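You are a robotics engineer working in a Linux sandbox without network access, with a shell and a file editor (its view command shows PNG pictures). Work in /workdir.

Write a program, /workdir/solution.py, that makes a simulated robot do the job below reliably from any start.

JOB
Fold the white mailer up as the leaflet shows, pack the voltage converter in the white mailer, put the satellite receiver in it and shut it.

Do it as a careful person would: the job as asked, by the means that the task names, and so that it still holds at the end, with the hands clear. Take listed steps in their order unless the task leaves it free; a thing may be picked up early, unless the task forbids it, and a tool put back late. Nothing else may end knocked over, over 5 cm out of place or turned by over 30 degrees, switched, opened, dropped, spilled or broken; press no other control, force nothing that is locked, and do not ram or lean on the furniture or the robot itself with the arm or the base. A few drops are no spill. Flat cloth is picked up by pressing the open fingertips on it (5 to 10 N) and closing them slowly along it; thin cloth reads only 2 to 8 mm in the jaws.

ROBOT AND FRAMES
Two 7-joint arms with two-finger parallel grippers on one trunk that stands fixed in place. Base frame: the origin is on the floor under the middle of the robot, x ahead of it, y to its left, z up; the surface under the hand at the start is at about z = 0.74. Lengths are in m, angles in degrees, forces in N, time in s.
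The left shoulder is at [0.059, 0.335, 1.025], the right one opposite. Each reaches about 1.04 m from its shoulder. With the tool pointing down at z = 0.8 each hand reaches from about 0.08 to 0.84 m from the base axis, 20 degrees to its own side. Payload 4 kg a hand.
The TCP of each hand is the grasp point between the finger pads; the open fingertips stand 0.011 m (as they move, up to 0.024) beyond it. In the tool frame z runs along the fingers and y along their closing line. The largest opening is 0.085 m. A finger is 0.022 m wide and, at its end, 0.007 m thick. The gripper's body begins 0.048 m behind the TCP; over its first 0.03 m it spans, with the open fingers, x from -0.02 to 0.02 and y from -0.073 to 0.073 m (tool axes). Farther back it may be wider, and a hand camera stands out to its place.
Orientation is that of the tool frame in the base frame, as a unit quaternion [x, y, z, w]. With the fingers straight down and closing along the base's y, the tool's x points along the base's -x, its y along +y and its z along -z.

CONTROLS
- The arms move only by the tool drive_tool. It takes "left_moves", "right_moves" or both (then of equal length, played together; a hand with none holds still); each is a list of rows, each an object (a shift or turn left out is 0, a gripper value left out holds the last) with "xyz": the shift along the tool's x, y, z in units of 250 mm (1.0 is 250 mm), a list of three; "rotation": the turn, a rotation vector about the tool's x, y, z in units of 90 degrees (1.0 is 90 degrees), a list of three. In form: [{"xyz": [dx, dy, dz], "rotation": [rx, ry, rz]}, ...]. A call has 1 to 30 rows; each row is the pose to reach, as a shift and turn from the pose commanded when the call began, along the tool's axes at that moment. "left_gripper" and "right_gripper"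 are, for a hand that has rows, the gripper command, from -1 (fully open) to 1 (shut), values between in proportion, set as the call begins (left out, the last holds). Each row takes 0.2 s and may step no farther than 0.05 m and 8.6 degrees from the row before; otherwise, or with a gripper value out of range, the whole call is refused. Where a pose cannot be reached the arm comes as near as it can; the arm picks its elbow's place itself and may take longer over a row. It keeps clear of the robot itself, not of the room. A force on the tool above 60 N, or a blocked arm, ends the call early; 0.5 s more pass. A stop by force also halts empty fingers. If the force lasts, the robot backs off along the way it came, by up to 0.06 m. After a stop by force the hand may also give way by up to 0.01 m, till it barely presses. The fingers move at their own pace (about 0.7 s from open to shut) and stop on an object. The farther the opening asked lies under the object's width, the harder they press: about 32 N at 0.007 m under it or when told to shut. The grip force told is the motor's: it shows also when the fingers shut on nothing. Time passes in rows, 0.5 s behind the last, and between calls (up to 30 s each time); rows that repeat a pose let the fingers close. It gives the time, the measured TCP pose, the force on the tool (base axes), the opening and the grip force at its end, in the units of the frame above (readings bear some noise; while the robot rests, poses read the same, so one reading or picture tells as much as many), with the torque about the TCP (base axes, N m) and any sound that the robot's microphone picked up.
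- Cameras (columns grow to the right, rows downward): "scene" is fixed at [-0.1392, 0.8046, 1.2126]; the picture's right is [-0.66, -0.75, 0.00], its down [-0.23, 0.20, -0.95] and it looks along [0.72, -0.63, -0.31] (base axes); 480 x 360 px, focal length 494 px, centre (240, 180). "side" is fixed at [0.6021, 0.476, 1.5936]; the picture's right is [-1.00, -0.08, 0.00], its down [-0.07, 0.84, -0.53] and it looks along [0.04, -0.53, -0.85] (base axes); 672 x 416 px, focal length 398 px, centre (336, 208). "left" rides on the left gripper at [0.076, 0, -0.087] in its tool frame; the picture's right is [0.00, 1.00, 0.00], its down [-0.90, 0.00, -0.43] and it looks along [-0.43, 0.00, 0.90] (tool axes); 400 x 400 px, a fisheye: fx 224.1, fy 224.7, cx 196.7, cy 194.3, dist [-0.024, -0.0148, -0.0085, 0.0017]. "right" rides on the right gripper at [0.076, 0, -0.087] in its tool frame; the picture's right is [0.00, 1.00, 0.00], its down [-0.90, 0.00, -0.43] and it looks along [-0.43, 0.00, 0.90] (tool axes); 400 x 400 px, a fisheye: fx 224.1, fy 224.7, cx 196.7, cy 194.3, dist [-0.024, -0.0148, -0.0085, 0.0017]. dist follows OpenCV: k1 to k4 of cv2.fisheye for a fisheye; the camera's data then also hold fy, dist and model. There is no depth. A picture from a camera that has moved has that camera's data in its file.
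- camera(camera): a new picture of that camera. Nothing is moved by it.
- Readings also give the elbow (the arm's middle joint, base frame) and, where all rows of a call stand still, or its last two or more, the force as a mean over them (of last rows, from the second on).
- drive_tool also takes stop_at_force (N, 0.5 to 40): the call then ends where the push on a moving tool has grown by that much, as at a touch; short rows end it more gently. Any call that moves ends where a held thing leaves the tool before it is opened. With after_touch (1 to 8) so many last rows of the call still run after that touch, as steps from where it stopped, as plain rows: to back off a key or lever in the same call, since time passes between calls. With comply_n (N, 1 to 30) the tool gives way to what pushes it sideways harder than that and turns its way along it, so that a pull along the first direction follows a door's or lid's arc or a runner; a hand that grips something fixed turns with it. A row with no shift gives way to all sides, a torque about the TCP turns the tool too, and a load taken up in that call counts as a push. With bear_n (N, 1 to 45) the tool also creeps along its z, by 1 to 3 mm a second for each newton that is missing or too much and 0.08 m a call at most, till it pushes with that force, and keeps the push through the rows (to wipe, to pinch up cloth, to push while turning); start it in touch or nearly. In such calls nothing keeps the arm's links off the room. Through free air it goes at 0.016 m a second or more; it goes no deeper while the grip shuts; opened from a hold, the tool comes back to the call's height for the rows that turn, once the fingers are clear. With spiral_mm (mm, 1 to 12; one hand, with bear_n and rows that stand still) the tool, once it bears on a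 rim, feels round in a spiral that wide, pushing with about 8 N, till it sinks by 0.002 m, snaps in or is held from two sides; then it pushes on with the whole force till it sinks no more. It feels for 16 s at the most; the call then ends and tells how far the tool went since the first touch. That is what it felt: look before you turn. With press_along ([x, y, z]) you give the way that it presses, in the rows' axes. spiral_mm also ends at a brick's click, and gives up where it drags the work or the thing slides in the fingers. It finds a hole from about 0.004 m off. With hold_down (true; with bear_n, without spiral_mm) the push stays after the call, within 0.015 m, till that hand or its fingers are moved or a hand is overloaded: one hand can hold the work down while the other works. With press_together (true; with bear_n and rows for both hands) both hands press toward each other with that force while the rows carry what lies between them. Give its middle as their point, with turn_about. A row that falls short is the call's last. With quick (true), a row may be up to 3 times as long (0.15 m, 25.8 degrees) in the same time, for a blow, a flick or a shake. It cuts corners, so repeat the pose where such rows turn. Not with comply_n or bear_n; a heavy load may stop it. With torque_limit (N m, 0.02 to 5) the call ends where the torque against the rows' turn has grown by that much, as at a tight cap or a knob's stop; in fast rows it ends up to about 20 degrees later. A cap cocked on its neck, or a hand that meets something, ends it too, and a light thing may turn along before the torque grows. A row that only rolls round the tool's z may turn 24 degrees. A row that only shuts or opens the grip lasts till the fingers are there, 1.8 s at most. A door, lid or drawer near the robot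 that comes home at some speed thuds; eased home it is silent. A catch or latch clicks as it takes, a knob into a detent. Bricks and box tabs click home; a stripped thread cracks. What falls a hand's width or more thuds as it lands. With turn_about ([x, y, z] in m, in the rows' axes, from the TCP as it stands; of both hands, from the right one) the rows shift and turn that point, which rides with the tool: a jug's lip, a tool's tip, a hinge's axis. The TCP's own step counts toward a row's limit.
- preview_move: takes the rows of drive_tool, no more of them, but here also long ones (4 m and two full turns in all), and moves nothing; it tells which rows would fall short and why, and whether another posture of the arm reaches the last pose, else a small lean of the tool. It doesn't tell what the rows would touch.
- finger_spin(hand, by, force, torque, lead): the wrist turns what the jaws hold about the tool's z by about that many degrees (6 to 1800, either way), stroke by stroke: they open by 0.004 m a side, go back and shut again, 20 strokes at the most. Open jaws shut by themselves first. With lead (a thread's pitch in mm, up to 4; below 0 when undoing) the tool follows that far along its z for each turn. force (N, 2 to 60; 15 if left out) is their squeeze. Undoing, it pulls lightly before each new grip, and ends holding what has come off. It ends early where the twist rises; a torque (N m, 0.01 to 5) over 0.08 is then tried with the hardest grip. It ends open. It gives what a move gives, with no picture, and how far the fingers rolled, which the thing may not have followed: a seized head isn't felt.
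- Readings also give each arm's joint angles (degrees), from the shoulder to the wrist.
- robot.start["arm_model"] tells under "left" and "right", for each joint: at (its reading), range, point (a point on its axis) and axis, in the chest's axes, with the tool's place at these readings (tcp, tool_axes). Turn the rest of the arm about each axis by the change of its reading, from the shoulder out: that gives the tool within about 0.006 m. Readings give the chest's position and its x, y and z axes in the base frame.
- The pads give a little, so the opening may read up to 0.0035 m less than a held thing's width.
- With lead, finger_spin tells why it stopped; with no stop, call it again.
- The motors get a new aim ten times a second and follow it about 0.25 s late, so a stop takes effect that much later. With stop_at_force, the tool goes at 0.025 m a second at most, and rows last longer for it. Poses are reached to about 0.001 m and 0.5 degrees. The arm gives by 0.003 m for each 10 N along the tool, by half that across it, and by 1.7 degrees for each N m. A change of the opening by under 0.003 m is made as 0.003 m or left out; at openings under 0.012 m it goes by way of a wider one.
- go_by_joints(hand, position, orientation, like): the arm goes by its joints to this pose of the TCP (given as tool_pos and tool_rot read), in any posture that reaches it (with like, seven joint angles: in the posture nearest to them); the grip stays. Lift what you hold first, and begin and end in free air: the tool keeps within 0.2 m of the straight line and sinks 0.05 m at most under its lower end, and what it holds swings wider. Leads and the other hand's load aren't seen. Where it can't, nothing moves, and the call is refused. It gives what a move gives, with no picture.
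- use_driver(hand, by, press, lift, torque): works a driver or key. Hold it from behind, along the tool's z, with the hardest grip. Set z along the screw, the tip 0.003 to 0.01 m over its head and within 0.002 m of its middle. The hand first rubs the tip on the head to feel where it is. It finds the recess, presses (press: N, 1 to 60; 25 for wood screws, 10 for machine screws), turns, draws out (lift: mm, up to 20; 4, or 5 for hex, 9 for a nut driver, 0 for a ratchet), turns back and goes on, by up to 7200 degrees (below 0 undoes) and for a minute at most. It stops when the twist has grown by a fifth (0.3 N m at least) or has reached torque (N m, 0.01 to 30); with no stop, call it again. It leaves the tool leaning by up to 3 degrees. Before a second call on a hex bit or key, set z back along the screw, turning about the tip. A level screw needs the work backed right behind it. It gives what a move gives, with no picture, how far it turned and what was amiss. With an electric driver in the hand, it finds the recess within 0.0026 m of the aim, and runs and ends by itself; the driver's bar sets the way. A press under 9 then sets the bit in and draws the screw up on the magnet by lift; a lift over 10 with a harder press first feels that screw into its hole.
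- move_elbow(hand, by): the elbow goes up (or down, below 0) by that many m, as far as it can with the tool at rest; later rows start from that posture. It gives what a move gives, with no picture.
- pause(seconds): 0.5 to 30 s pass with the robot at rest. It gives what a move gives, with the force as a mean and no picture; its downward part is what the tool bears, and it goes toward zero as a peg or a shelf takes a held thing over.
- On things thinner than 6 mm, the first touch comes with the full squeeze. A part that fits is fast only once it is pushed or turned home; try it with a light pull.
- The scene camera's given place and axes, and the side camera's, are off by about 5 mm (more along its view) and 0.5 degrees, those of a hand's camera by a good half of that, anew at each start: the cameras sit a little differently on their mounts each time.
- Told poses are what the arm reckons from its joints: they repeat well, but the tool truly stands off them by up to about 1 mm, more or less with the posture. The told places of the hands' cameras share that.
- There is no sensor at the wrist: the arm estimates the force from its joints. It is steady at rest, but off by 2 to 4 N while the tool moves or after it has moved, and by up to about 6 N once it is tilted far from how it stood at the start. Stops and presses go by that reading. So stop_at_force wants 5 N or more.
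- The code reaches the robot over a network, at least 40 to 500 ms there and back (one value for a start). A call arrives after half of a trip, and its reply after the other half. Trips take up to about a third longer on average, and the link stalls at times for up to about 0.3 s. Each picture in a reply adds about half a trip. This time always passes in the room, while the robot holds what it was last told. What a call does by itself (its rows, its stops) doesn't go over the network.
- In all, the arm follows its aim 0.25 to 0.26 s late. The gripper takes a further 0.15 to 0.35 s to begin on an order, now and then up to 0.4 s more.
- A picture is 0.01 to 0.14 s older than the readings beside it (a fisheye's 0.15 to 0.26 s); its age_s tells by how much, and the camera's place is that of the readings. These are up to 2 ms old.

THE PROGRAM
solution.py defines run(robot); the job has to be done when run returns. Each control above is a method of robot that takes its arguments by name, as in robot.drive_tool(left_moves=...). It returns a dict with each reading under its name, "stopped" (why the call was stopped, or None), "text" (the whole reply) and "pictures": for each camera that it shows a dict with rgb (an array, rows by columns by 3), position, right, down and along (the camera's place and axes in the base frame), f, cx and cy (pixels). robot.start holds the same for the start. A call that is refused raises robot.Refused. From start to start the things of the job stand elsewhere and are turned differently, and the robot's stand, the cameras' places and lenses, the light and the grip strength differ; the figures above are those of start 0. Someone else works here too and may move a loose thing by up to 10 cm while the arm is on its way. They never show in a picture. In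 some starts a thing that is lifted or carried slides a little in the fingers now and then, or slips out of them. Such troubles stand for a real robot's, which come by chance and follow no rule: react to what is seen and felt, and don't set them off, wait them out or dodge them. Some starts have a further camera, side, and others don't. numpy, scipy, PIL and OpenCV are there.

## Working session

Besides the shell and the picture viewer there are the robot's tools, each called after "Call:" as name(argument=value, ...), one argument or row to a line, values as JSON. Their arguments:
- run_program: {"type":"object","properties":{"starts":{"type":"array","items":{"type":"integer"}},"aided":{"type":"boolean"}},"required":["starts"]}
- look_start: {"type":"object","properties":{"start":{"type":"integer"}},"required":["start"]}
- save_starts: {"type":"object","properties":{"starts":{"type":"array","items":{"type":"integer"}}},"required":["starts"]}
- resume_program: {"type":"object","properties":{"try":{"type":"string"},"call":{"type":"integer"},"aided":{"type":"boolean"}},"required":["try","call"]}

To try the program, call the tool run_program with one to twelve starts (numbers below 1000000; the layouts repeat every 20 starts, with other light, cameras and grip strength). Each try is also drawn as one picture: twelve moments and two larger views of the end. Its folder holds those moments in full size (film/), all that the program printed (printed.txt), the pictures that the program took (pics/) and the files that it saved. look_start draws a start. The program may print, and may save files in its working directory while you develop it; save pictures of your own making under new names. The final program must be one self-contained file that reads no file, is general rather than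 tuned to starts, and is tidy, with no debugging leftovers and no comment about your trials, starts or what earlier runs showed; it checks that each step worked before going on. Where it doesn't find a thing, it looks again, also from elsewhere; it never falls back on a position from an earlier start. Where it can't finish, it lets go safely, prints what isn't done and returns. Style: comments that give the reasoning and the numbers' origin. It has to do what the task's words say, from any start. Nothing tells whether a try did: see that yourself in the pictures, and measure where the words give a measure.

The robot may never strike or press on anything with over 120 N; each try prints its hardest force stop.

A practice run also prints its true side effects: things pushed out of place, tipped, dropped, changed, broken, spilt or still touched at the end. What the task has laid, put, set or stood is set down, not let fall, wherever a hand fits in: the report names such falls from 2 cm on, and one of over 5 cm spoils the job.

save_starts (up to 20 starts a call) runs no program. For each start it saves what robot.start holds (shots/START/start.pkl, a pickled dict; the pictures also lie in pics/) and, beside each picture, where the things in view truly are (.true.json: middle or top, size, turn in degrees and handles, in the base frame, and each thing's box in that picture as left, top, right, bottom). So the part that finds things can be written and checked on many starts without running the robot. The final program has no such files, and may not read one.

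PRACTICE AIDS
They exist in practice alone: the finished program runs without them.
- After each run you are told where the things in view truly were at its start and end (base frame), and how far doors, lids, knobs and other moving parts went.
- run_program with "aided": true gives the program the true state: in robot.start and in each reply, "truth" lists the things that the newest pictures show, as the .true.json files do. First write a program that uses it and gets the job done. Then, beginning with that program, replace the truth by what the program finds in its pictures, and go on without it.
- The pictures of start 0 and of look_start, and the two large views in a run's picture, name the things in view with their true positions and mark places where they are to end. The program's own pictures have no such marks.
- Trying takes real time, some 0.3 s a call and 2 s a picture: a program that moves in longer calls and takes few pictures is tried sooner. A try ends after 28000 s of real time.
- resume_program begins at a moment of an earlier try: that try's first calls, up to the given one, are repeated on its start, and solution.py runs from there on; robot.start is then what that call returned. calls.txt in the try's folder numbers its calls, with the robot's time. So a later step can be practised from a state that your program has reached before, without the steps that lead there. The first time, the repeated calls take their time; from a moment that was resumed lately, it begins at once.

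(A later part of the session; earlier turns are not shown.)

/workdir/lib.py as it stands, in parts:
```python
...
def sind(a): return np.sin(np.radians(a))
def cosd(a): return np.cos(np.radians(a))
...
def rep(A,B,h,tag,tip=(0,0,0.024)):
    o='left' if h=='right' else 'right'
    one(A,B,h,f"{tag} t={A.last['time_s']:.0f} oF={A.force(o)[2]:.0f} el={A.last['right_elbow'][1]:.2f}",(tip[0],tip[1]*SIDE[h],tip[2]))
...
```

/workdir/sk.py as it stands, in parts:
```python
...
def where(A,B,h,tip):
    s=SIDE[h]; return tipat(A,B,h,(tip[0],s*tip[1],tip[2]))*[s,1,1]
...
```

```bash
cd /workdir && ls && cat lib.py && cat sk.py && cat exp.py && cat mk.sh last.sh
```

```text
exp.py
geo.py
ikm.py
last.sh
lib.py
log.txt
mk.sh
model.py
ov.py
pics
plan.py
poses.pkl
runs
shots
sk.py
solution.py
start0
t1.py
t2.py
t3.py
t4.py
t5.py
t6.py
t7.py
t8.py
tools_common.py
v
import numpy as np, cv2, pickle
from scipy.spatial.transform import Rotation as Rot, Slerp
np.set_printoptions(precision=4,suppress=True,linewidth=200)
HANDS=('left','right')
def unit(v):
    v=np.asarray(v,float); return v/np.linalg.norm(v)
def frame(z,x):
    z=unit(z); x=np.asarray(x,float); x=unit(x-z*(x@z)); return np.stack([x,np.cross(z,x),z],1)
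def rot(axis,deg):
    return Rot.from_rotvec(unit(axis)*np.radians(deg)).as_matrix()
class Arms:
    def __init__(s,robot):
        s.r=robot; s.last=robot.start; s.cmd={}; s.n=0
        for h in HANDS: s.sync(h)
    def pose(s,h):
        return np.array(s.last[h+'_tool_pos']),Rot.from_quat(s.last[h+'_tool_rot']).as_matrix()
    def sync(s,h): s.cmd[h]=s.pose(h)
    def force(s,h): return np.array(s.last[h+'_ft_force'])
    def show(s,tag=''):
        L=s.last
        print(f"[{s.n}] {tag} t={L['time_s']} stop={L['stopped']}", *[f"\n     {h[0]} p={np.array(L[h+'_tool_pos'])} err={(np.array(L[h+'_tool_pos'])-s.cmd[h][0])*1000} F={L[h+'_ft_force']} w={L[h+'_grip_width']} q={L[h+'_joint angles']}" for h in HANDS])
        for l in L['text'].split('\n'):
            if not (l.startswith(('left_','right_','time_s','chest'))): print('     >',l)
    def path(s,paths,step=0.04,turn=8.0):
        n=max(len(p) for p in paths.values())
        cur={h:s.cmd[h] for h in paths}; out={h:[] for h in paths}
        for i in range(n):
            nxt={h:paths[h][min(i,len(paths[h])-1)] for h in paths}
            k=1
            for h in paths:
                k=max(k,int(np.ceil(np.linalg.norm(nxt[h][0]-cur[h][0])/step-1e-6)),int(np.ceil(np.degrees(Rot.from_matrix(cur[h][1].T@nxt[h][1]).magnitude())/turn-1e-6)))
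            for h in paths:
                rv=Rot.from_matrix(cur[h][1].T@nxt[h][1]).as_rotvec()
                for j in range(1,k+1):
                    out[h].append((cur[h][0]+(nxt[h][0]-cur[h][0])*j/k,cur[h][1]@Rot.from_rotvec(rv*j/k).as_matrix()))
            cur=nxt
        return out
    def rows(s,h,poses):
        p0,R0=s.cmd[h]
        return [{'xyz':(R0.T@(p-p0)/0.25).tolist(),'rotation':(Rot.from_matrix(R0.T@R).as_rotvec()/(np.pi/2)).tolist()} for p,R in poses]
    def move(s,left=None,right=None,step=0.04,turn=8.0,grip=None,**kw):
        paths={h:p for h,p in (('left',left),('right',right)) if p is not None}
        out=s.path(paths,step,turn); n=len(next(iter(out.values())))
        for a in range(0,n,30):
            args=dict(kw)
            for h in out:
                args[h+'_moves']=s.rows(h,out[h][a:a+30])
                if grip and h in grip and a==0: args[h+'_gripper']=1-2*grip[h]/0.085
            s.last=s.r.drive_tool(**args); s.n+=1
            if 'out of reach' in s.last['text'] or 'short by' in s.last['text']:
                brief(s,'SHORT'); print(s.last['left_joint angles'],s.last['right_joint angles'])
                if STRICT: raise SystemExit
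            if s.last['stopped'] or 'bear_n' in kw:
                for h in (HANDS if s.last['stopped'] else out): s.sync(h)
                if s.last['stopped']:
                    print('   STOPPED:',str(s.last['stopped'])[:200]); return False
            else:
                for h in out: s.cmd[h]=out[h][a:a+30][-1]
        return True
    def cam(s,name):
        r=s.r.camera(camera=name); s.n+=1
        s.truth=r.get('truth')
        return r['pictures'][name]
TABLE=0.74
class Box:
    def __init__(s,x,y,yaw):
        s.o=np.array([x,y,TABLE]); s.R=rot([0,0,1],yaw); s.yaw=yaw
    def p(s,q): return s.o+s.R@np.asarray(q,float)
    def inv(s,p): return s.R.T@(np.asarray(p)-s.o)
    def pose(s,q,R,tip=(0,0,0.024)):
        Rw=s.R@R
        return s.p(q)-Rw@np.asarray(tip,float),Rw
def truebox(tr):
    t={x['name']:x for x in tr}
    m=t['white mailer']; return Box(m['centre'][0],m['centre'][1],m['yaw'])
def angles(tr):
    out=[]
    for t in tr or []:
        if t['name']=='white mailer': out.insert(0,f"M{t['centre']} {t['yaw']} tilt{t['tilt']}")
        if 'now' in t and abs(t['now'])>0.5: out.append(''.join(w[0] for w in t['name'].split()[2:]).upper()+f"={t['now']}")
    return ' '.join(out)
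def brief(A,tag):
    L=A.last
    print(f"[{A.n}] {tag} t={L['time_s']} {'STOP ' if L['stopped'] else ''}",*[f"{h[0]}:F={L[h+'_ft_force']} e={np.round((np.array(L[h+'_tool_pos'])-A.cmd[h][0])*1000,1).tolist()}" for h in HANDS],angles(L.get('truth')))
    for l in L['text'].split('\n'):
        if not (l.startswith(('left_','right_','time_s','chest','left joints allow','right joints allow','truth')) or 'changed by as much' in l): print('     >',l[:300])
import builtins
_log=open('log.txt','w')
def print(*a,**k):
    builtins.print(*a,file=_log,flush=True)
def ang(A,name):
    for t in A.last.get('truth') or []:
        if t['name']=='white mailer '+name: return t['now']
def one(A,B,h,tag,tip=(0,0,0.024)):
    p,R=A.pose(h)
    print(f"[{A.n}] {tag} {'STOP ' if A.last['stopped'] else ''}tip={np.round(B.inv(p+R@np.array(tip))*1000,1).tolist()} F={np.round(B.R.T@A.force(h),1).tolist()}",angles(A.last.get('truth')))
def tip_z(w):
    L=np.hypot(0.037,0.044); return 0.011+np.sqrt(L*L-(0.037-(0.0853-w)/2)**2)-0.044
def hold(A,B,h,q,R,tip,n=35,above=0.05):
    q=np.array(q,float)
    A.move(**{h:[B.pose(q+[0,0,above],R,tip),B.pose(q+[0,0,0.003],R,tip)]},grip=None)
    A.move(**{h:[A.cmd[h]]*8},bear_n=n,hold_down=True,press_along=(A.cmd[h][1].T@[0,0,-1]).tolist())
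def sind(a): return np.sin(np.radians(a))
def cosd(a): return np.cos(np.radians(a))
def roll(A,**turns):
    n=int(np.ceil(max(abs(t) for t in turns.values())/23))
    args={h+'_moves':[{'rotation':[0,0,t*k/n/90]} for k in range(1,n+1)] for h,t in turns.items()}
    A.last=A.r.drive_tool(**args); A.n+=1
    for h,t in turns.items(): A.cmd[h]=(A.cmd[h][0],A.cmd[h][1]@rot([0,0,1],t))

class Arm:
    def __init__(s,start,h):
        m=start['arm_model'][h]; s.at=np.array(m['at']); s.rng=np.array(m['range']); s.pt=np.array(m['point'])+start['chest position']
        s.ax=np.array([unit(a) for a in m['axis']]); s.tcp=np.array(m['tcp'])+start['chest position']; s.R=Rot.from_matrix(np.array(m['tool_axes']).T).as_matrix()
    def fk(s,q):
        R=np.eye(3); t=np.zeros(3); pts=[]; axs=[]
        for i in range(7):
            pts.append(R@s.pt[i]+t); axs.append(R@s.ax[i])
            Q=Rot.from_rotvec(s.ax[i]*np.radians(q[i]-s.at[i])).as_matrix()
            t=R@(s.pt[i]-Q@s.pt[i])+t; R=R@Q
        return R@s.tcp+t,R@s.R,np.array(pts),np.array(axs)
    def posture(s,p,R):
        q=np.array([0,35,-25,90,15,65,0.]); nom=q.copy()
        for k in range(25):
            p0,R0,pts,axs=s.fk(q)
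            z=np.cross(R0[:,2],R[:,2]); J=np.r_[np.cross(axs,p0-pts).T,0.3*(np.eye(3)-np.outer(R0[:,2],R0[:,2]))@axs.T][:,:6]
            Ji=J.T@np.linalg.inv(J@J.T+1e-4*np.eye(6))
            g=np.zeros(6); g[2]=np.radians(nom[2]-q[2])
            dq=Ji@np.r_[p-p0,0.3*z]+(np.eye(6)-Ji@J)@g*(k<20)
            q[:6]+=np.degrees(dq)*min(1,0.4/max(np.abs(dq).max(),1e-9))
        p0,R0,pts,axs=s.fk(q)
        q[6]=np.degrees(Rot.from_matrix(R@R0.T).as_rotvec()@axs[6])
        if q[6]<-168: q[6]+=360
        return q
def goto(A,h,pose):
    q=Arm(MODEL,h).posture(*pose)
    A.last=A.r.go_by_joints(hand=h,position=pose[0].tolist(),orientation=Rot.from_matrix(pose[1]).as_quat().tolist(),like=np.clip(q,-172,172).tolist()); A.n+=1
    A.sync(h); print('goto',h,np.round(q).tolist(),A.last[h+'_joint angles'],A.last['time_s'],np.round((A.cmd[h][0]-pose[0])*1000,1))
def bearing(h,R):
    # where the camera points once the tool is stood upright: 0 toward the robot, 90 inward, 180 away
    ax=np.cross(R[:,2],[0,0,-1]); n=np.linalg.norm(ax)
    x=Rot.from_rotvec(ax/max(n,1e-9)*np.arctan2(n,-R[2,2])).apply(R[:,0])
    return (np.degrees(np.arctan2(x[1]*SIDE[h],-x[0]))+60)%360-60
def swing_twist(A,h,pose):
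    p0,R0=A.cmd[h]; p1,R1=pose
    ax=np.cross(R0[:,2],R1[:,2]); n=np.linalg.norm(ax)
    sw=ax/max(n,1e-9)*np.arctan2(n,R0[:,2]@R1[:,2])
    D=(Rot.from_rotvec(sw).as_matrix()@R0).T@R1; tw=np.degrees(np.arctan2(D[1,0],D[0,0]))
    want=(bearing(h,R1)-bearing(h,R0))*SIDE[h]
    tw+=360*np.round((want-tw)/360)
    return sw,tw
def travel(A,grip=None,**goal):
    st={h:swing_twist(A,h,g) for h,g in goal.items()}
    n=int(np.ceil(max(max(np.linalg.norm(goal[h][0]-A.cmd[h][0])/0.045,np.hypot(np.degrees(np.linalg.norm(sw)),tw)/16) for h,(sw,tw) in st.items())+1e-6))
    paths={h:[(A.cmd[h][0]+(goal[h][0]-A.cmd[h][0])*k/n,Rot.from_rotvec(sw*k/n).as_matrix()@A.cmd[h][1]@rot([0,0,1],tw*k/n)) for k in range(1,n+1)] for h,(sw,tw) in st.items()}
    A.move(**paths,step=0.14,turn=25,quick=True,grip=grip)
    print('travel',{h:round(t) for h,(s,t) in st.items()},A.last['time_s'],[np.round(A.last[h+'_joint angles']).tolist() for h in goal])
def normal(A):
    for h in HANDS:
        q=A.last[h+'_joint angles']
        if q[2]>10 or q[1]<0:
            goto(A,h,(np.array([0.45,0.25 if h=='left' else -0.25,1.0]),frame([0,0,-1],[-1,-0.6*(-SIDE[h]),0])))
def tipat(A,B,h,tip):
    p,R=A.pose(h); return B.inv(p+R@np.array(tip))

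MODEL={'arm_model': {'left': {'at': [17.15, 22.92, -21.98, 79.61, 8.55, 78.93, 140.8], 'range': [[-175.0, 175.0], [-126.0, 126.0], [-175.0, 175.0], [2.0, 145.0], [-175.0, 175.0], [-117.0, 117.0], [-175.0, 175.0]], 'point': [[0.06, 0.33, -0.1284], [0.0616, 0.3351, 0.0], [0.1418, 0.3171, 0.1938], [0.2162, 0.2879, 0.3885], [0.371, 0.1536, 0.35], [0.4516, 0.0878, 0.33], [0.4518, 0.0874, 0.1625]], 'axis': [[0.0, 0.0, -1.0], [0.2949, 0.9555, 0.0], [0.3721, -0.1149, 0.921], [0.6029, 0.7844, -0.1458], [0.7613, -0.6203, -0.1891], [0.6317, 0.7752, 0.0003], [0.0024, -0.0016, -1.0]], 'slides': [False, False, False, False, False, False, False], 'tcp': [0.4522, 0.0871, 0.0205], 'tool_axes': [[-1.0, -0.0004, -0.0024], [-0.0004, 1.0, -0.0016], [0.0024, -0.0016, -1.0]]}, 'right': {'at': [-35.29, 23.34, -58.02, 92.8, 20.33, 75.22, 154.11], 'range': [[-175.0, 175.0], [-126.0, 126.0], [-175.0, 175.0], [2.0, 145.0], [-175.0, 175.0], [-117.0, 117.0], [-175.0, 175.0]], 'point': [[0.06, -0.33, -0.1284], [0.0569, -0.3344, 0.0], [0.1213, -0.3878, 0.1932], [0.1872, -0.4303, 0.3885], [0.3665, -0.3367, 0.3376], [0.4586, -0.2919, 0.3106], [0.4586, -0.2916, 0.1432]], 'axis': [[0.0, 0.0, 1.0], [0.5778, 0.8162, 0.0], [-0.3234, 0.2289, -0.9181], [-0.3296, 0.8823, 0.3361], [-0.8701, -0.422, 0.2545], [-0.4364, 0.8998, 0.0001], [-0.0005, -0.0003, 1.0]], 'slides': [False, False, False, False, False, False, False], 'tcp': [0.4586, -0.2916, 0.0011], 'tool_axes': [[-1.0, 0.0003, -0.0005], [0.0003, 1.0, 0.0003], [0.0005, 0.0003, -1.0]]}}, 'chest position': [0, 0, 1.025]}

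SIDE={'left':-1,'right':1}
def tool(cam,out=0,fwd=0,yaw=0):
    roll={'front':0,'in':90}.get(cam,cam)
    return rot([0,0,1],yaw)@rot([1,0,0],fwd)@rot([0,1,0],out)@rot([0,0,1],-roll)@frame([0,0,-1],[0,-1,0])
def mp(B,h,q,R,tip):
    s=SIDE[h]; M=np.diag([s,1,1]); N=np.diag([1,s,1])
    return B.pose(M@np.asarray(q,float),M@R@N,N@np.asarray(tip,float))
def rep(A,B,h,tag,tip=(0,0,0.024)):
    o='left' if h=='right' else 'right'
    one(A,B,h,f"{tag} t={A.last['time_s']:.0f} oF={A.force(o)[2]:.0f} el={A.last['right_elbow'][1]:.2f}",(tip[0],tip[1]*SIDE[h],tip[2]))
def press(A,h,n):
    A.move(**{h:[A.cmd[h]]*8},bear_n=n,hold_down=True,press_along=(A.cmd[h][1].T@[0,0,-1]).tolist())
def rise(A,h,dz):
    p,R=A.cmd[h]; A.move(**{h:[(p+[0,0,dz],R)]},step=0.03); A.sync(h)

STRICT=True
REF={'front wall':(0,-0.054),'back wall':(0,0.054)}
for _n,_s in (('right',1),('left',-1)):
    REF[_n+' outer wall']=(_s*0.0934,0)
FLAT={'front wall':(0,-0.0843),'back wall':(0,0.0845),'lid':(0,0.167),'tuck flap':(0,0.2467)}
for _n,_s in (('right',1),('left',-1)):
    FLAT.update({_n+' outer wall':(_s*0.1238,0),_n+' wall top':(_s*0.1576,0),_n+' inner wall':(_s*0.191,0)})
def finebox(tr):
    a=[];b=[]
    for t in tr:
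        n=t['name'][13:]
        if t['name']=='white mailer': a.append((0,0)); b.append(t['centre'][:2]); y0=t['yaw']
        if n in REF: a.append(REF[n]); b.append(t['pivot'][:2])
        if n in FLAT and abs(t['centre'][2]-0.7415)<0.0015: a.append(FLAT[n]); b.append(t['centre'][:2])
    a=np.array(a); b=np.array(b); A_=a-a.mean(0); B_=b-b.mean(0)
    y=np.degrees(np.arctan2((A_[:,0]*B_[:,1]-A_[:,1]*B_[:,0]).sum(),(A_*B_).sum()))
    if len(a)<4: y=y0
    o=b.mean(0)-rot([0,0,1],y)[:2,:2]@a.mean(0)
    return Box(o[0],o[1],y)
def drift(A,B):
    N=finebox(A.last['truth']); return f"drift={np.round(B.inv(N.o)[:2]*1000,1).tolist()},{N.yaw-B.yaw:.2f}"
def hold_floor(A,B,h,u,v,out=35,fwd=0,n=45,over=0.03):
    R=tool('front',out,fwd); tip=(0,-0.0075,0.024)
    A.move(**{h:[mp(B,h,[u,v,over],R,tip),mp(B,h,[u,v,0.005],R,tip)]})
    press(A,h,n)
def where(A,B,h,tip):
    s=SIDE[h]; return tipat(A,B,h,(tip[0],s*tip[1],tip[2]))*[s,1,1]
def hook(A,B,h,E,n,R,tip,L,top,push=0.0045,m=None):
    # E edge point, n its outward normal, m the outward normal of the hinge L behind it
    E=np.array(E,float); n=np.array(n,float); m=n if m is None else np.array(m,float); Z=np.array([0,0,1.])
    go=lambda P,**k:A.move(**{h:[mp(B,h,q,R,tip) for q in P]},**k)
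    for k in range(3):
        z=-0.0012*Z
        go([E+0.007*n+0.02*Z,E+0.007*n+0.008*Z,E+0.006*n+0.003*Z,E+0.006*n+z,E+0.006*n+z]+[E-x*n+z for x in list(np.arange(-0.004,push,0.002))+[push]]+[E-push*n])
        d=-push
        for j in range(3):
            lag=(where(A,B,h,tip)-E)@n-d
            if abs(lag-push)<0.001: break
            d-=push-lag; go([E+d*n+z,E+d*n])
        rep(A,B,h,f'push lag={lag*1000:.1f} d={d*1000:.1f}',tip)
        E=E+(d+lag)*n; E0=E-push*n; r=L-push*0.7
        def arc(b): return E0-m*r*(1-cosd(b))+Z*r*sind(b)
        hs=list(np.arange(0.001,0.012,0.001))+list(np.arange(0.012,0.03,0.002))+list(np.arange(0.03,r*sind(top),0.004))
        go([arc(np.degrees(np.arcsin(x/r))) for x in hs]+[arc(top)])
        lag=(where(A,B,h,tip)-arc(top))@m
        rep(A,B,h,f'rise lag={lag*1000:.1f}',tip)
        go([arc(top*0.75),arc(top*0.5),arc(top*0.3),arc(top*0.3)+0.013*n],step=0.015)
        if lag>0.0013: return E
    raise SystemExit
def front_wall(A,B,h,top=140):
    u=0.03; L=0.0605; w=.085
    R=tool('in',fwd=3); tip=(0.0,-w/2,tip_z(w))
    e=hook(A,B,h,[u,-0.1145,0],[0,-1,0],R,tip,L,32,0.007)[1]; hv=e+L
    go=lambda P,**k:A.move(**{h:P},**k)
    def T(v,z): return mp(B,h,[u,v,z],R,tip)
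    d=0.012
    def fw(a): return T(hv-(L-0.0035)*cosd(a),L*sind(a)-d) if a<90 else T(hv+0.001-(L-d)*cosd(a)-0.0015*sind(a),0.0025+(L-d)*sind(a)-0.0015*cosd(a))
    go([T(e-0.008,0.004)]+[fw(a) for a in list(range(14,top,6))+[top]],step=0.01); rep(A,B,h,'fold',tip)
    go([fw(a) for a in range(top,60,-12)]+[T(e+0.02,0.05),T(e+0.02,0.09)],step=0.02); rep(A,B,h,'free',tip)
def back_wall(A,B,h,top,a0=None):
    w=0.085; k=19; tip=(0,w/2,tip_z(w)); R=tool('in',fwd=-3); r=0.150; d=0.014
    go=lambda P,**k:A.move(**{h:P},**k)
    def at(b,r,d=0.0,u=0.114): return mp(B,h,[u,0.054+r*cosd(b),r*sind(b)-d],R,tip)
    def fw(a): return at(a,r-0.0005,d) if a<90 else at(a,r-d)
    if a0 is None:
        R1=tool('in',fwd=-3,yaw=-k)
        go([mp(B,h,[0.11,0.21,0.1],R1,tip)])
        hook(A,B,h,[0.108,0.2045,0],[sind(k),cosd(k),0],R1,tip,0.1505,42,0.0045,[0,1,0])
        go([at(8,r+0.01,d)]); a0=8
    else:
        go([at(a0-12,r,d-0.06),at(a0-12,r,d)],step=0.02); a0-=8
    go([fw(a) for a in list(range(a0,top,5))+[top]],step=0.015); rep(A,B,h,f'fold {top}',tip)
    lo=top*0.5-12
    go([fw(a) for a in np.arange(top,lo,-8)]+[at(lo,r,d),at(lo,r,d-0.06)],step=0.025); rep(A,B,h,'free',tip)
def key(B,h,k,cam='front',tip=(0,0,0.024)):
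    return mp(B,h,np.array(k[:3])/1000,tool(cam,k[3],k[4]),tip)
EAR={1:[(156,75,80,30,18),(158,88,40,30,18),(152,97,24,30,18),(142,98,20,30,18),(141,80,21,30,18),(140,70,23,30,18),(136,57,27,30,17),(129,45,29,28,15),(120,35,30,26,12),(110,28,32,23,10),(99,25,34,20,8),(87,27,37,17,6),(75,33,39,15,4),(63,42,35,15,4),(54,53,29,15,4)],
    -1:[(130,-106,80,0,-6),(130,-106,35,0,-6),(131,-90,32,0,-5),(132,-75,29,0,-2),(131,-58,28,0,2),(127,-45,29,0,3),(120,-35,30,0,4),(110,-28,32,0,5),(99,-25,34,0,6),(87,-27,37,2,6),(76,-32,39,3,6),(64,-41,35,4,6),(55,-51,30,4,6)]}
def ear(A,B,h,t):
    K=EAR[t]; go=lambda P,**k:A.move(**{h:[key(B,h,q) for q in P]},**k)
    travel(A,**{h:key(B,h,K[0])},grip={h:0})
    go(K[1:-4],step=0.01); rep(A,B,h,'90')
    go(K[-4:],step=0.008); rep(A,B,h,'top')
    k=K[-6]
    go(K[-2:-7:-1]+[(k[0]+8,k[1],90,k[3],k[4])],step=0.02); rep(A,B,h,'free')
def right_up(A,B,h,n=18):
    u=0.092
    go=lambda P,**k:A.move(**{h:P},**k)
    def T(z,w,f=0,v=0,u=u): return mp(B,h,[u,v,z],tool('in',fwd=f),(0,0,tip_z(w)))
    w=0.085
    travel(A,**{h:T(0.09,w,v=0.002)},grip={h:w})
    go([T(0.07,w,v=0.002),T(0.062,w,v=0.002),T(0.057,w,v=0.002)],step=0.01); rep(A,B,h,'touch',(0,0,tip_z(w)))
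    w=0.045
    go([T(0.048,w,v=0.001)]*3,grip={h:w}); rep(A,B,h,f'w={A.last[h+"_grip_width"]}',(0,0,tip_z(w)))
    w=0.02
    go([T(0.044,w,4),T(0.041,w,8),T(0.041,w,10)],grip={h:w}); rep(A,B,h,f'w={A.last[h+"_grip_width"]}',(0,0,tip_z(w)))
    go([T(0.041,w,10,u=u-0.012)],step=0.005); rep(A,B,h,'shift',(0,0,tip_z(w)))
    press(A,h,n); rep(A,B,h,f'held w={A.last[h+"_grip_width"]}',(0,0,tip_z(w)))
def K(B,h,u,z,o,f,w): return mp(B,h,[u/1000,0,z/1000],tool('front',o,f),(0,w/2 if w else 0.0076,tip_z(w)))
def side_up(A,B,h,back=True):
    go=lambda P,**k:A.move(**{h:[K(B,h,*q) for q in P]},**k)
    R=tool('front',1); tip=(0,0.0076,0.024)
    travel(A,**{h:mp(B,h,[0.226,0,0.04],R,tip)},grip={h:0})
    hook(A,B,h,[0.219,0,0],[1,0,0],R,tip,0.085,35,0.0055)
    arc=lambda a:(93.4+np.interp(a,[6,20],[121,115])*cosd(a),119*sind(a)-9,1,min(8,a/7),0)
    go([(228,3,1,0,0)]+[arc(a) for a in list(range(6,31,3))+list(range(35,71,5))],step=0.012); rep(A,B,h,'70',tip)
    if back:
        P=[(115,106,5,8,0),(97,107,10,8,0),(78,105,17,8,0),(62,97,25,8,0),(53,85,25,8,0)]
        go(P,step=0.008); rep(A,B,h,'150',tip)
        go(P[::-1]+[(140,92,5,8,0),(150,88,5,8,0)],step=0.012); rep(A,B,h,'back',tip)
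def side_in(A,B,h):
    go=lambda P,**k:A.move(**{h:[K(B,h,*q) for q in P]},**k)
    w=0.05; tip=(0,w/2,tip_z(w))
    go([(150,90,5,8,w),(150,90,5,8,w),(125,100,5,8,w),(105,105,10,8,w),(85,105,17,8,w),(66,99,25,8,w),(55,86,30,8,w),(52,74,30,8,w)],grip={h:w},step=0.008); rep(A,B,h,'170',tip)
    go([(51,62,24,8,w),(49,48,14,8,w),(48,34,0,8,w)],step=0.006); rep(A,B,h,'220',tip)
    for u,z,w in ((62,26,0.035),(75,18,0.021),(84.5,14,0.0108),(85.2,14,0.0097)):
        go([(u,z,0,8,w)]*3,grip={h:w if w>0.01 else 0}); rep(A,B,h,f'w={A.last[h+"_grip_width"]}',(0,w/2,tip_z(w))); sounds(A)
def sounds(A):
    for l in A.last['text'].split('\n'):
        if not (l.startswith(('left_','right_','time_s','chest','left joints allow','right joints allow','truth')) or 'changed by as much' in l): print('     >',l[:300])
def run(robot):
    A=Arms(robot); B=Box(0.3690,0.0885,-97.1)
    side_up(A,B,'left')
    rise(A,'right',0.09)
    right_up(A,B,'right')
    side_in(A,B,'left')
    h='left'
    A.move(left=[A.cmd[h]]*3,grip={h:0.03}); rep(A,B,h,'open')
    A.cam('left'); A.cam('right')
cat lib.py sk.py exp.py > solution.py; python -c "import ast;ast.parse(open('solution.py').read())"
d=$(ls -d /workdir/runs/* | tail -${1:-1} | head -1); echo $d; cat $d/log.txt | cut -c1-${2:-220}; tail -5 $d/printed.txt | cut -c1-300
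```

View /workdir/start0/pics/000_side.png

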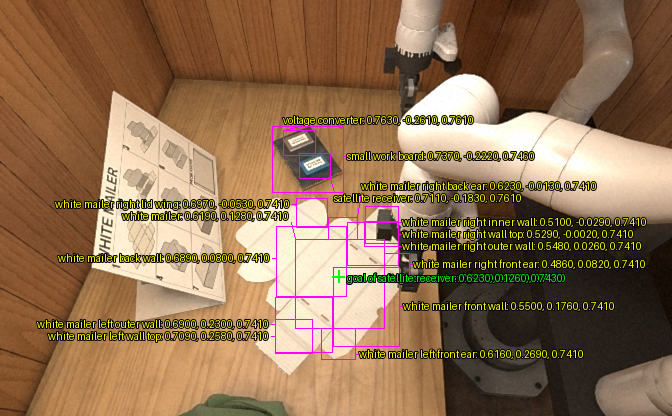

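```bash
cd /workdir && ./last.sh 1 260; ls runs | tail -12; cat runs/041*/calls.txt | tail -15 | cut -c1-150; cat model.py | head -120
```

```text
/workdir/runs/041_start4
travel {'left': 0} 132.7 [[-33.0, 39.0, -48.0, 124.0, 47.0, 38.0, 140.0]]
[3] push lag=5.3 d=-7.0 t=137 oF=45 el=-0.13 tip=[-217.3, 0.8, -0.1] F=[-10.9, -0.9, 4.2] M[0.369, 0.089, 0.741] -97.0 tilt0 RFE=88.4 RBE=86.1 FW=57.9 BW=52.6 LFE=86.5 LBE=86.2 L=0.9
[4] rise lag=1.2 t=143 oF=45 el=-0.13 tip=[-198.3, 0.8, 46.0] F=[-2.4, -1.4, 0.4] M[0.369, 0.089, 0.741] -97.0 tilt0 LIW=31.6 RFE=88.4 RBE=86.1 FW=57.9 BW=52.6 LWT=14.8 LOW=0.7 LBE=86.2 LFE=86.5 L=0.9
[7] push lag=5.6 d=1.0 t=148 oF=45 el=-0.13 tip=[-223.9, 0.6, 0.2] F=[-10.5, 1.8, 4.0] M[0.369, 0.089, 0.741] -97.0 tilt0 LIW=9.8 RFE=88.4 RBE=86.1 FW=57.9 BW=52.6 LFE=86.5 LBE=86.2 L=0.8
[8] rise lag=0.4 t=154 oF=45 el=-0.13 tip=[-204.1, 0.6, 45.5] F=[-1.4, 0.0, 0.3] M[0.369, 0.089, 0.741] -97.0 tilt0 LIW=29.3 RFE=88.4 RBE=86.1 FW=57.9 LWT=12.4 BW=52.6 LOW=7.4 LBE=86.2 LFE=86.5 L=0.8
[10] push lag=5.1 d=-5.5 t=158 oF=45 el=-0.13 tip=[-223.4, 0.8, 0.2] F=[-12.0, 2.5, 3.3] M[0.369, 0.089, 0.741] -97.0 tilt0 LIW=12.9 RFE=88.4 LWT=0.8 RBE=86.1 FW=57.9 BW=52.6 LFE=86.5 LBE=86.2 L=0.8
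[11] rise lag=-0.4 t=164 oF=45 el=-0.13 tip=[-202.8, 0.6, 45.7] F=[-1.7, 0.4, 0.0] M[0.37, 0.089, 0.741] -97.0 tilt0 LIW=28.4 RFE=88.4 LWT=12.0 RBE=86.1 FW=57.9 BW=52.6 LOW=10.3 LBE=86.2 LFE=86.5 L=0.8
030_start4
031_start4
032_start4
033_start4
034_start4
035_start4
036_start4
037_start4
038_start4
039_start4
040_start4
041_start4
49 126.8 s drive_tool
50 129.1 s drive_tool
51 131.3 s drive_tool
52 132.7 s drive_tool
53 135.7 s drive_tool
54 136.7 s drive_tool
55 142.6 s drive_tool
56 144.0 s drive_tool
57 147.0 s drive_tool
58 148.1 s drive_tool
59 153.9 s drive_tool
60 155.3 s drive_tool
61 158.4 s drive_tool
62 164.2 s drive_tool
63 165.6 s drive_tool
import numpy as np
from scipy.spatial.transform import Rotation as Rot
def rotm(axis,deg): return Rot.from_rotvec(np.asarray(axis,float)/np.linalg.norm(axis)*np.radians(deg)).as_matrix()
def box(c,h,R=np.eye(3)): return (np.array(c,float),np.array(h,float),R)
def link(a,b,hx,ht):
    # a,b (y,z) end points
    a=np.array(a); b=np.array(b); d=b-a; L=np.linalg.norm(d); d=d/L
    R=np.array([[1,0,0],[0,d[1],d[0]],[0,-d[0],d[1]]])
    m=(a+b)/2
    return box([0,m[0],m[1]],[hx,ht,L/2+ht*0.7],R)
def r2(v,a):
    c,s=np.cos(a),np.sin(a); return np.array([c*v[0]-s*v[1],s*v[0]+c*v[1]])
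def grip_angle(w):
    # spring link (0.037,0.044) turns inward
    L=np.hypot(0.037,0.044); a0=np.arctan2(0.044,0.037)
    return np.arccos((0.037-(0.0853-w)/2)/L)-a0
def tip_z(w):
    return 0.011+r2([0.037,0.044],grip_angle(w))[1]-0.044
def hand_boxes(w):
    Z=0.1384; a=grip_angle(w); out={}
    for s,nm in ((1,'+'),(-1,'-')):
        f=lambda p:(s*p[0],p[1]-Z)
        p0=np.array([0.0132,0.0609]); p1=p0+r2([0.037,0.044],a)
        d0=np.array([0.0306,0.0549]); d1=d0+r2([0.0315,-0.0041],a)
        c1=p1+np.array([0.018,-0.0065])
        t=tip_z(w)
        out['pad'+nm]=box([0,s*(w/2+0.0038),t-0.01875],[0.011,0.0038,0.01875])
        out['back'+nm]=link(f(p1+[0.001,0.004]),f(p1+[0.0,0.028]),0.0075,0.0055)
        out['fol'+nm]=link(f(p1),f(c1),0.0135,0.006)
        out['spring'+nm]=link(f(p0),f(p1),0.0195,0.006)
        out['coup'+nm]=link(f(c1),f(d1),0.0115,0.0065)
        out['drv'+nm]=link(f(d0),f(d1),0.009,0.006)
    out['base']=box([0,0,-0.085],[0.03,0.042,0.022])
    out['base2']=box([0,0,-0.125],[0.0375,0.0375,0.022])
    out['wrist']=box([0,0,-0.215],[0.042,0.042,0.07])
    out['cam']=box([0.083,0,-0.102],[0.017,0.017,0.018],rotm([0,1,0],-25.5))
    out['bracket']=box([0.055,0,-0.122],[0.028,0.01,0.005],rotm([0,1,0],-25.5))
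    out['mount']=box([-0.047,0,-0.125],[0.012,0.02,0.02])
    out['vision']=box([0.055,0,-0.165],[0.022,0.047,0.014])
    return out
def corners(b):
    c,h,R=b
    return np.array([c+R@(h*np.array([i,j,k])) for i in (-1,1) for j in (-1,1) for k in (-1,1)])
EDGES=[(i,j) for i in range(8) for j in range(i+1,8) if bin(i^j).count('1')==1]
```

```bash
cd /workdir && python - <<'E'
s=open('sk.py').read()
old=s[s.index("        E=E+(d+lag)*n; E0"):s.index("    raise SystemExit")]
new='''        if k==0: E=E+(d+lag)*n
        E0=E-push*n; r=L-push*0.7
        def arc(b): return E0-m*r*(1-cosd(b))+Z*r*sind(b)
        at=lambda x:arc(np.degrees(np.arcsin(x/r)))
        go([at(x) for x in list(np.arange(0.001,0.012,0.001))+[0.012,0.014,0.016]])
        lag=(where(A,B,h,tip)-at(0.016))@m
        rep(A,B,h,f'rise16 lag={lag*1000:.1f}',tip)
        if lag>0.0013:
            go([at(x) for x in list(np.arange(0.018,0.03,0.002))+list(np.arange(0.03,r*sind(top),0.004))]+[arc(top)])
            lag=(where(A,B,h,tip)-arc(top))@m
            rep(A,B,h,f'rise lag={lag*1000:.1f}',tip)
            go([arc(top*0.75),arc(top*0.5),arc(top*0.3),arc(top*0.3)+0.013*n],step=0.015)
            return E
'''
s=s.replace(old,new); open('sk.py','w').write(s)
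E
./mk.sh
```

```text
(no output)
```

Call:
resume_program(
  try="032_start4",
  call=51,
  aided=true,
)

```text
start 4: the program ran to its end; ended at 182 s after 25 calls; force stops 0; side effects: pm box right back ear is still touched; pm box left inner is still touched; pm box right front ear is still touched; picture: runs/042_start4/film.png
truly, at the start (base frame, m): white mailer middle [0.368, 0.089, 0.741], turned -97.0 degrees; voltage converter middle [0.596, -0.269, 0.761], turned 116.0 degrees; white mailer inside top [0.372, 0.088, 0.743], turned -97.0 degrees; satellite receiver middle [0.512, -0.311, 0.761], turned 116.0 degrees; small work board middle [0.554, -0.29, 0.746], turned 116.0 degrees; white mailer back wall middle [0.452, 0.078, 0.741], turned to -0.0 degrees (shut 90.0, open 0.0); white mailer lid middle [0.534, 0.068, 0.741], turned to -0.0 degrees (shut 90.0, open 0.0); white mailer left back ear middle [0.464, 0.192, 0.741], turned to 0.0 degrees (shut 90.0, open 0.0); white mailer right back ear middle [0.437, -0.034, 0.741], turned to 0.0 degrees (shut 90.0, open 0.0); white mailer left lid wing middle [0.547, 0.172, 0.741], turned to 0.0 degrees (shut 90.0, open 0.0); white mailer right lid wing middle [0.522, -0.035, 0.741], turned to 0.0 degrees (shut 90.0, open 0.0); white mailer left outer wall middle [0.383, 0.212, 0.741], turned to -0.0 degrees (shut 90.0, open 0.0); white mailer right outer wall middle [0.353, -0.034, 0.741], turned to -0.0 degrees (shut 90.0, open 0.0); white mailer tuck flap middle [0.613, 0.059, 0.741], turned to -0.0 degrees (shut 90.0, open 0.0); white mailer front wall middle [0.285, 0.099, 0.741], turned to 0.0 degrees (shut 90.0, open 0.0); white mailer left wall top middle [0.387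, 0.246, 0.741], turned to 0.0 degrees (shut 90.0, open 0.0)
truly, at the end (base frame, m): white mailer middle [0.369, 0.089, 0.741], turned -97.0 degrees; voltage converter middle [0.596, -0.269, 0.761], turned 116.0 degrees; white mailer inside top [0.373, 0.088, 0.743], turned -97.0 degrees; satellite receiver middle [0.512, -0.311, 0.761], turned 116.0 degrees; white mailer left outer wall middle [0.38, 0.182, 0.772], turned to 89.8 degrees (shut 90.0, open 0.0); white mailer left inner wall middle [0.379, 0.17, 0.778], turned to 118.3 degrees (shut 90.0, open 0.0); white mailer left wall top middle [0.38, 0.179, 0.805], turned to 48.4 degrees (shut 90.0, open 0.0); white mailer left front ear middle [0.35, 0.182, 0.77], turned to 89.5 degrees (shut 90.0, open 0.0); white mailer left back ear middle [0.409, 0.175, 0.77], turned to 89.5 degrees (shut 90.0, open 0.0); white mailer right front ear middle [0.33, 0.009, 0.77], turned to 104.3 degrees (shut 90.0, open 0.0); white mailer right back ear middle [0.389, 0.001, 0.77], turned to 102.3 degrees (shut 90.0, open 0.0); white mailer right outer wall middle [0.355, -0.034, 0.742], turned to 0.0 degrees (shut 90.0, open 0.0); white mailer right lid wing middle [0.409, -0.021, 0.855], turned to 0.6 degrees (shut 90.0, open 0.0); white mailer left lid wing middle [0.434, 0.186, 0.855], turned to -2.1 degrees (shut 90.0, open 0.0); white mailer front wall middle [0.316, 0.095, 0.772], turned to 91.5 degrees (shut 90.0, open 0.0); white mailer back wall middle [0.422, 0.083, 0.772], turned to 91.5 degrees (shut 90.0, open 0.0)
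truly, parts that move: white mailer back wall turns from 90 (shut) to 0 (open) degrees: -0 at the start, -0 to 92.6 on the way, 91.5 at the end; white mailer lid turns from 90 (shut) to 0 (open) degrees: -0 at the start, -1.3 to 0.9 on the way, -1.3 at the end; white mailer left back ear turns from 90 (shut) to 0 (open) degrees: 0 at the start, 0 to 106.9 on the way, 89.5 at the end; white mailer right back ear turns from 90 (shut) to 0 (open) degrees: 0 at the start, 0 to 102.5 on the way, 102.3 at the end; white mailer left lid wing turns from 90 (shut) to 0 (open) degrees: 0 at the start, -3.5 to 0 on the way, -2.1 at the end; white mailer right lid wing turns from 90 (shut) to 0 (open) degrees: 0 at the start, 0 to 1.4 on the way, 0.6 at the end; white mailer left outer wall turns from 90 (shut) to 0 (open) degrees: -0 at the start, -0 to 100.4 on the way, 89.8 at the end; white mailer right outer wall turns from 90 (shut) to 0 (open) degrees: -0 at the start, -0 to -0 on the way, 0 at the end
```

```bash
cd /workdir && ./last.sh 1 260
```

```text
/workdir/runs/042_start4
travel {'left': 0} 132.7 [[-33.0, 39.0, -48.0, 124.0, 47.0, 38.0, 140.0]]
[3] push lag=5.3 d=-7.0 t=137 oF=45 el=-0.13 tip=[-217.3, 0.8, -0.1] F=[-10.9, -0.9, 4.2] M[0.369, 0.089, 0.741] -97.0 tilt0 RFE=88.4 RBE=86.1 FW=57.9 BW=52.6 LFE=86.5 LBE=86.2 L=0.9
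[4] rise16 lag=4.6 t=140 oF=44 el=-0.13 tip=[-214.8, 0.8, 16.0] F=[-8.4, 0.2, 1.3] M[0.369, 0.089, 0.741] -97.0 tilt0 LIW=7.7 RFE=88.4 LWT=7.2 RBE=86.1 FW=57.9 BW=52.6 LFE=86.5 LBE=86.2 L=0.9
[5] rise lag=1.2 t=143 oF=45 el=-0.13 tip=[-198.3, 0.5, 45.9] F=[-3.8, 0.2, 2.0] M[0.369, 0.089, 0.741] -97.0 tilt0 LIW=31.9 RFE=88.4 RBE=86.1 FW=57.9 BW=52.6 LWT=14.8 LBE=86.2 LFE=86.5 L=0.9
[7] 70 t=149 oF=45 el=-0.13 tip=[-132.5, 0.5, 103.0] F=[0.2, -0.2, -0.7] M[0.369, 0.089, 0.741] -97.0 tilt0 LIW=31.1 LWT=9.7 RFE=88.4 RBE=86.1 FW=57.9 BW=52.6 LOW=54.5 LFE=86.5 LBE=86.2
[8] 150 t=152 oF=44 el=-0.13 tip=[-52.4, 0.5, 86.2] F=[2.2, 0.8, 4.6] M[0.369, 0.089, 0.741] -97.0 tilt0 LIW=36.0 LWT=13.0 RFE=88.4 LOW=100.4 RBE=86.1 FW=57.9 BW=52.6 LFE=109.2 LBE=106.9
[9] back t=156 oF=45 el=-0.13 tip=[-149.0, 0.3, 87.2] F=[2.1, -0.7, 3.0] M[0.369, 0.089, 0.741] -97.0 tilt0 LIW=18.1 LWT=2.0 RFE=88.4 RBE=86.1 FW=57.9 BW=52.6 LOW=56.2 LFE=86.5 LBE=86.2
travel {'right': 90} 159.1 [[82.0, 42.0, 56.0, 105.0, -43.0, 56.0, 75.0]]
[12] touch t=160 oF=2 el=-0.03 tip=[91.1, 3.6, 61.3] F=[-0.5, -1.4, 10.5] M[0.369, 0.088, 0.742] -96.0 tilt0 LIW=17.8 RBE=86.4 RFE=88.2 LWT=1.8 LOW=55.9 LFE=86.5 LBE=86.2 RLW=1.4 BW=56.8
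[13] w=0.06 t=162 oF=2 el=-0.04 tip=[91.4, 2.4, 50.4] F=[-0.7, -0.2, 6.2] M[0.369, 0.088, 0.742] -96.0 tilt0 LIW=17.8 RBE=85.9 RFE=87.5 LWT=1.8 RLW=1.4 LOW=55.9 LBE=86.2 LFE=86.5 BW=77.6
[14] w=0.0221 t=163 oF=2 el=-0.03 tip=[91.1, 0.9, 44.2] F=[-1.8, -1.6, 8.6] M[0.369, 0.088, 0.741] -96.0 tilt0 LIW=17.8 RFE=87.4 RBE=86.2 LWT=1.8 RLW=0.6 LOW=56.0 FW=92.5 LBE=88.0 LFE=88.3
[15] shift t=164 oF=2 el=-0.02 tip=[79.8, 1.3, 44.0] F=[0.1, -2.0, 7.3] M[0.369, 0.088, 0.741] -96.0 tilt0 LIW=17.7 RFE=102.6 RBE=100.3 LWT=1.8 RLW=0.6 LOW=56.0 FW=92.4 BW=91.8 L=-0.6
[16] held w=0.0236 t=166 oF=2 el=-0.02 tip=[78.3, 2.6, 41.6] F=[0.6, -3.0, 16.2] M[0.369, 0.088, 0.741] -96.0 tilt0 LIW=17.7 RFE=104.3 RBE=101.9 LWT=1.8 RLW=0.6 LOW=56.0 FW=92.6 BW=92.6 L=-1.3
[17] 170 t=172 oF=18 el=-0.02 tip=[-52.1, 1.0, 74.5] F=[-1.2, 0.7, 5.4] M[0.369, 0.088, 0.741] -96.0 tilt0 LWT=13.6 LIW=73.5 RFE=104.6 RBE=102.3 LOW=88.7 LBE=89.4 LFE=89.4 LLW=-3.5 RLW=0.6 FW=92.5 BW=92.0
[18] 220 t=174 oF=18 el=-0.02 tip=[-47.5, 1.6, 34.4] F=[1.7, 1.3, 3.1] M[0.369, 0.088, 0.741] -96.0 tilt0 LIW=117.8 LWT=11.7 LOW=90.4 LFE=90.0 LBE=90.0 RFE=104.8 RBE=102.5 RLW=0.6 LLW=-3.2 FW=91.7 BW=91.7
[19] w=0.0348 t=175 oF=18 el=-0.02 tip=[-61.3, 0.8, 25.7] F=[2.7, 0.0, 3.7] M[0.369, 0.088, 0.741] -96.0 tilt0 LIW=135.4 LWT=11.4 LOW=90.4 LFE=89.9 LBE=89.9 RFE=104.8 RBE=102.5 RLW=0.6 LLW=-2.5 FW=91.6 BW=91.6
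[20] w=0.0244 t=176 oF=18 el=-0.02 tip=[-71.7, 1.3, 18.8] F=[6.5, 0.2, 3.0] M[0.369, 0.088, 0.741] -96.0 tilt0 LIW=135.4 LOW=90.5 LWT=24.0 LFE=90.2 LBE=90.2 RFE=104.6 RBE=102.5 RLW=0.6 LLW=-2.8 FW=91.6 BW=91.6
[21] w=0.0163 t=177 oF=18 el=-0.02 tip=[-81.1, 1.4, 15.2] F=[5.3, 0.6, 3.1] M[0.369, 0.089, 0.741] -97.0 tilt0 LIW=129.5 LOW=90.6 LWT=40.9 LFE=90.4 LBE=90.4 RFE=104.3 RBE=102.3 RLW=0.6 LLW=-2.9 FW=91.5 BW=91.5
[22] w=0.0096 t=179 oF=18 el=-0.02 tip=[-85.1, 1.2, 14.0] F=[0.6, 2.2, 2.7] M[0.369, 0.089, 0.741] -97.0 tilt0 LIW=123.2 LOW=90.5 LWT=56.0 LFE=90.0 LBE=90.0 RFE=104.3 RBE=102.2 RLW=0.6 LLW=-2.3 FW=91.5 BW=91.5
[23] open t=181 oF=18 el=-0.02 tip=[-89.8, 0.8, 14.6] F=[2.3, -0.8, 1.6] M[0.369, 0.089, 0.741] -97.0 tilt0 LOW=89.8 LIW=118.2 LWT=48.5 LFE=89.5 LBE=89.5 RFE=104.3 RBE=102.3 RLW=0.6 LLW=-2.1 FW=91.5 BW=91.5
```

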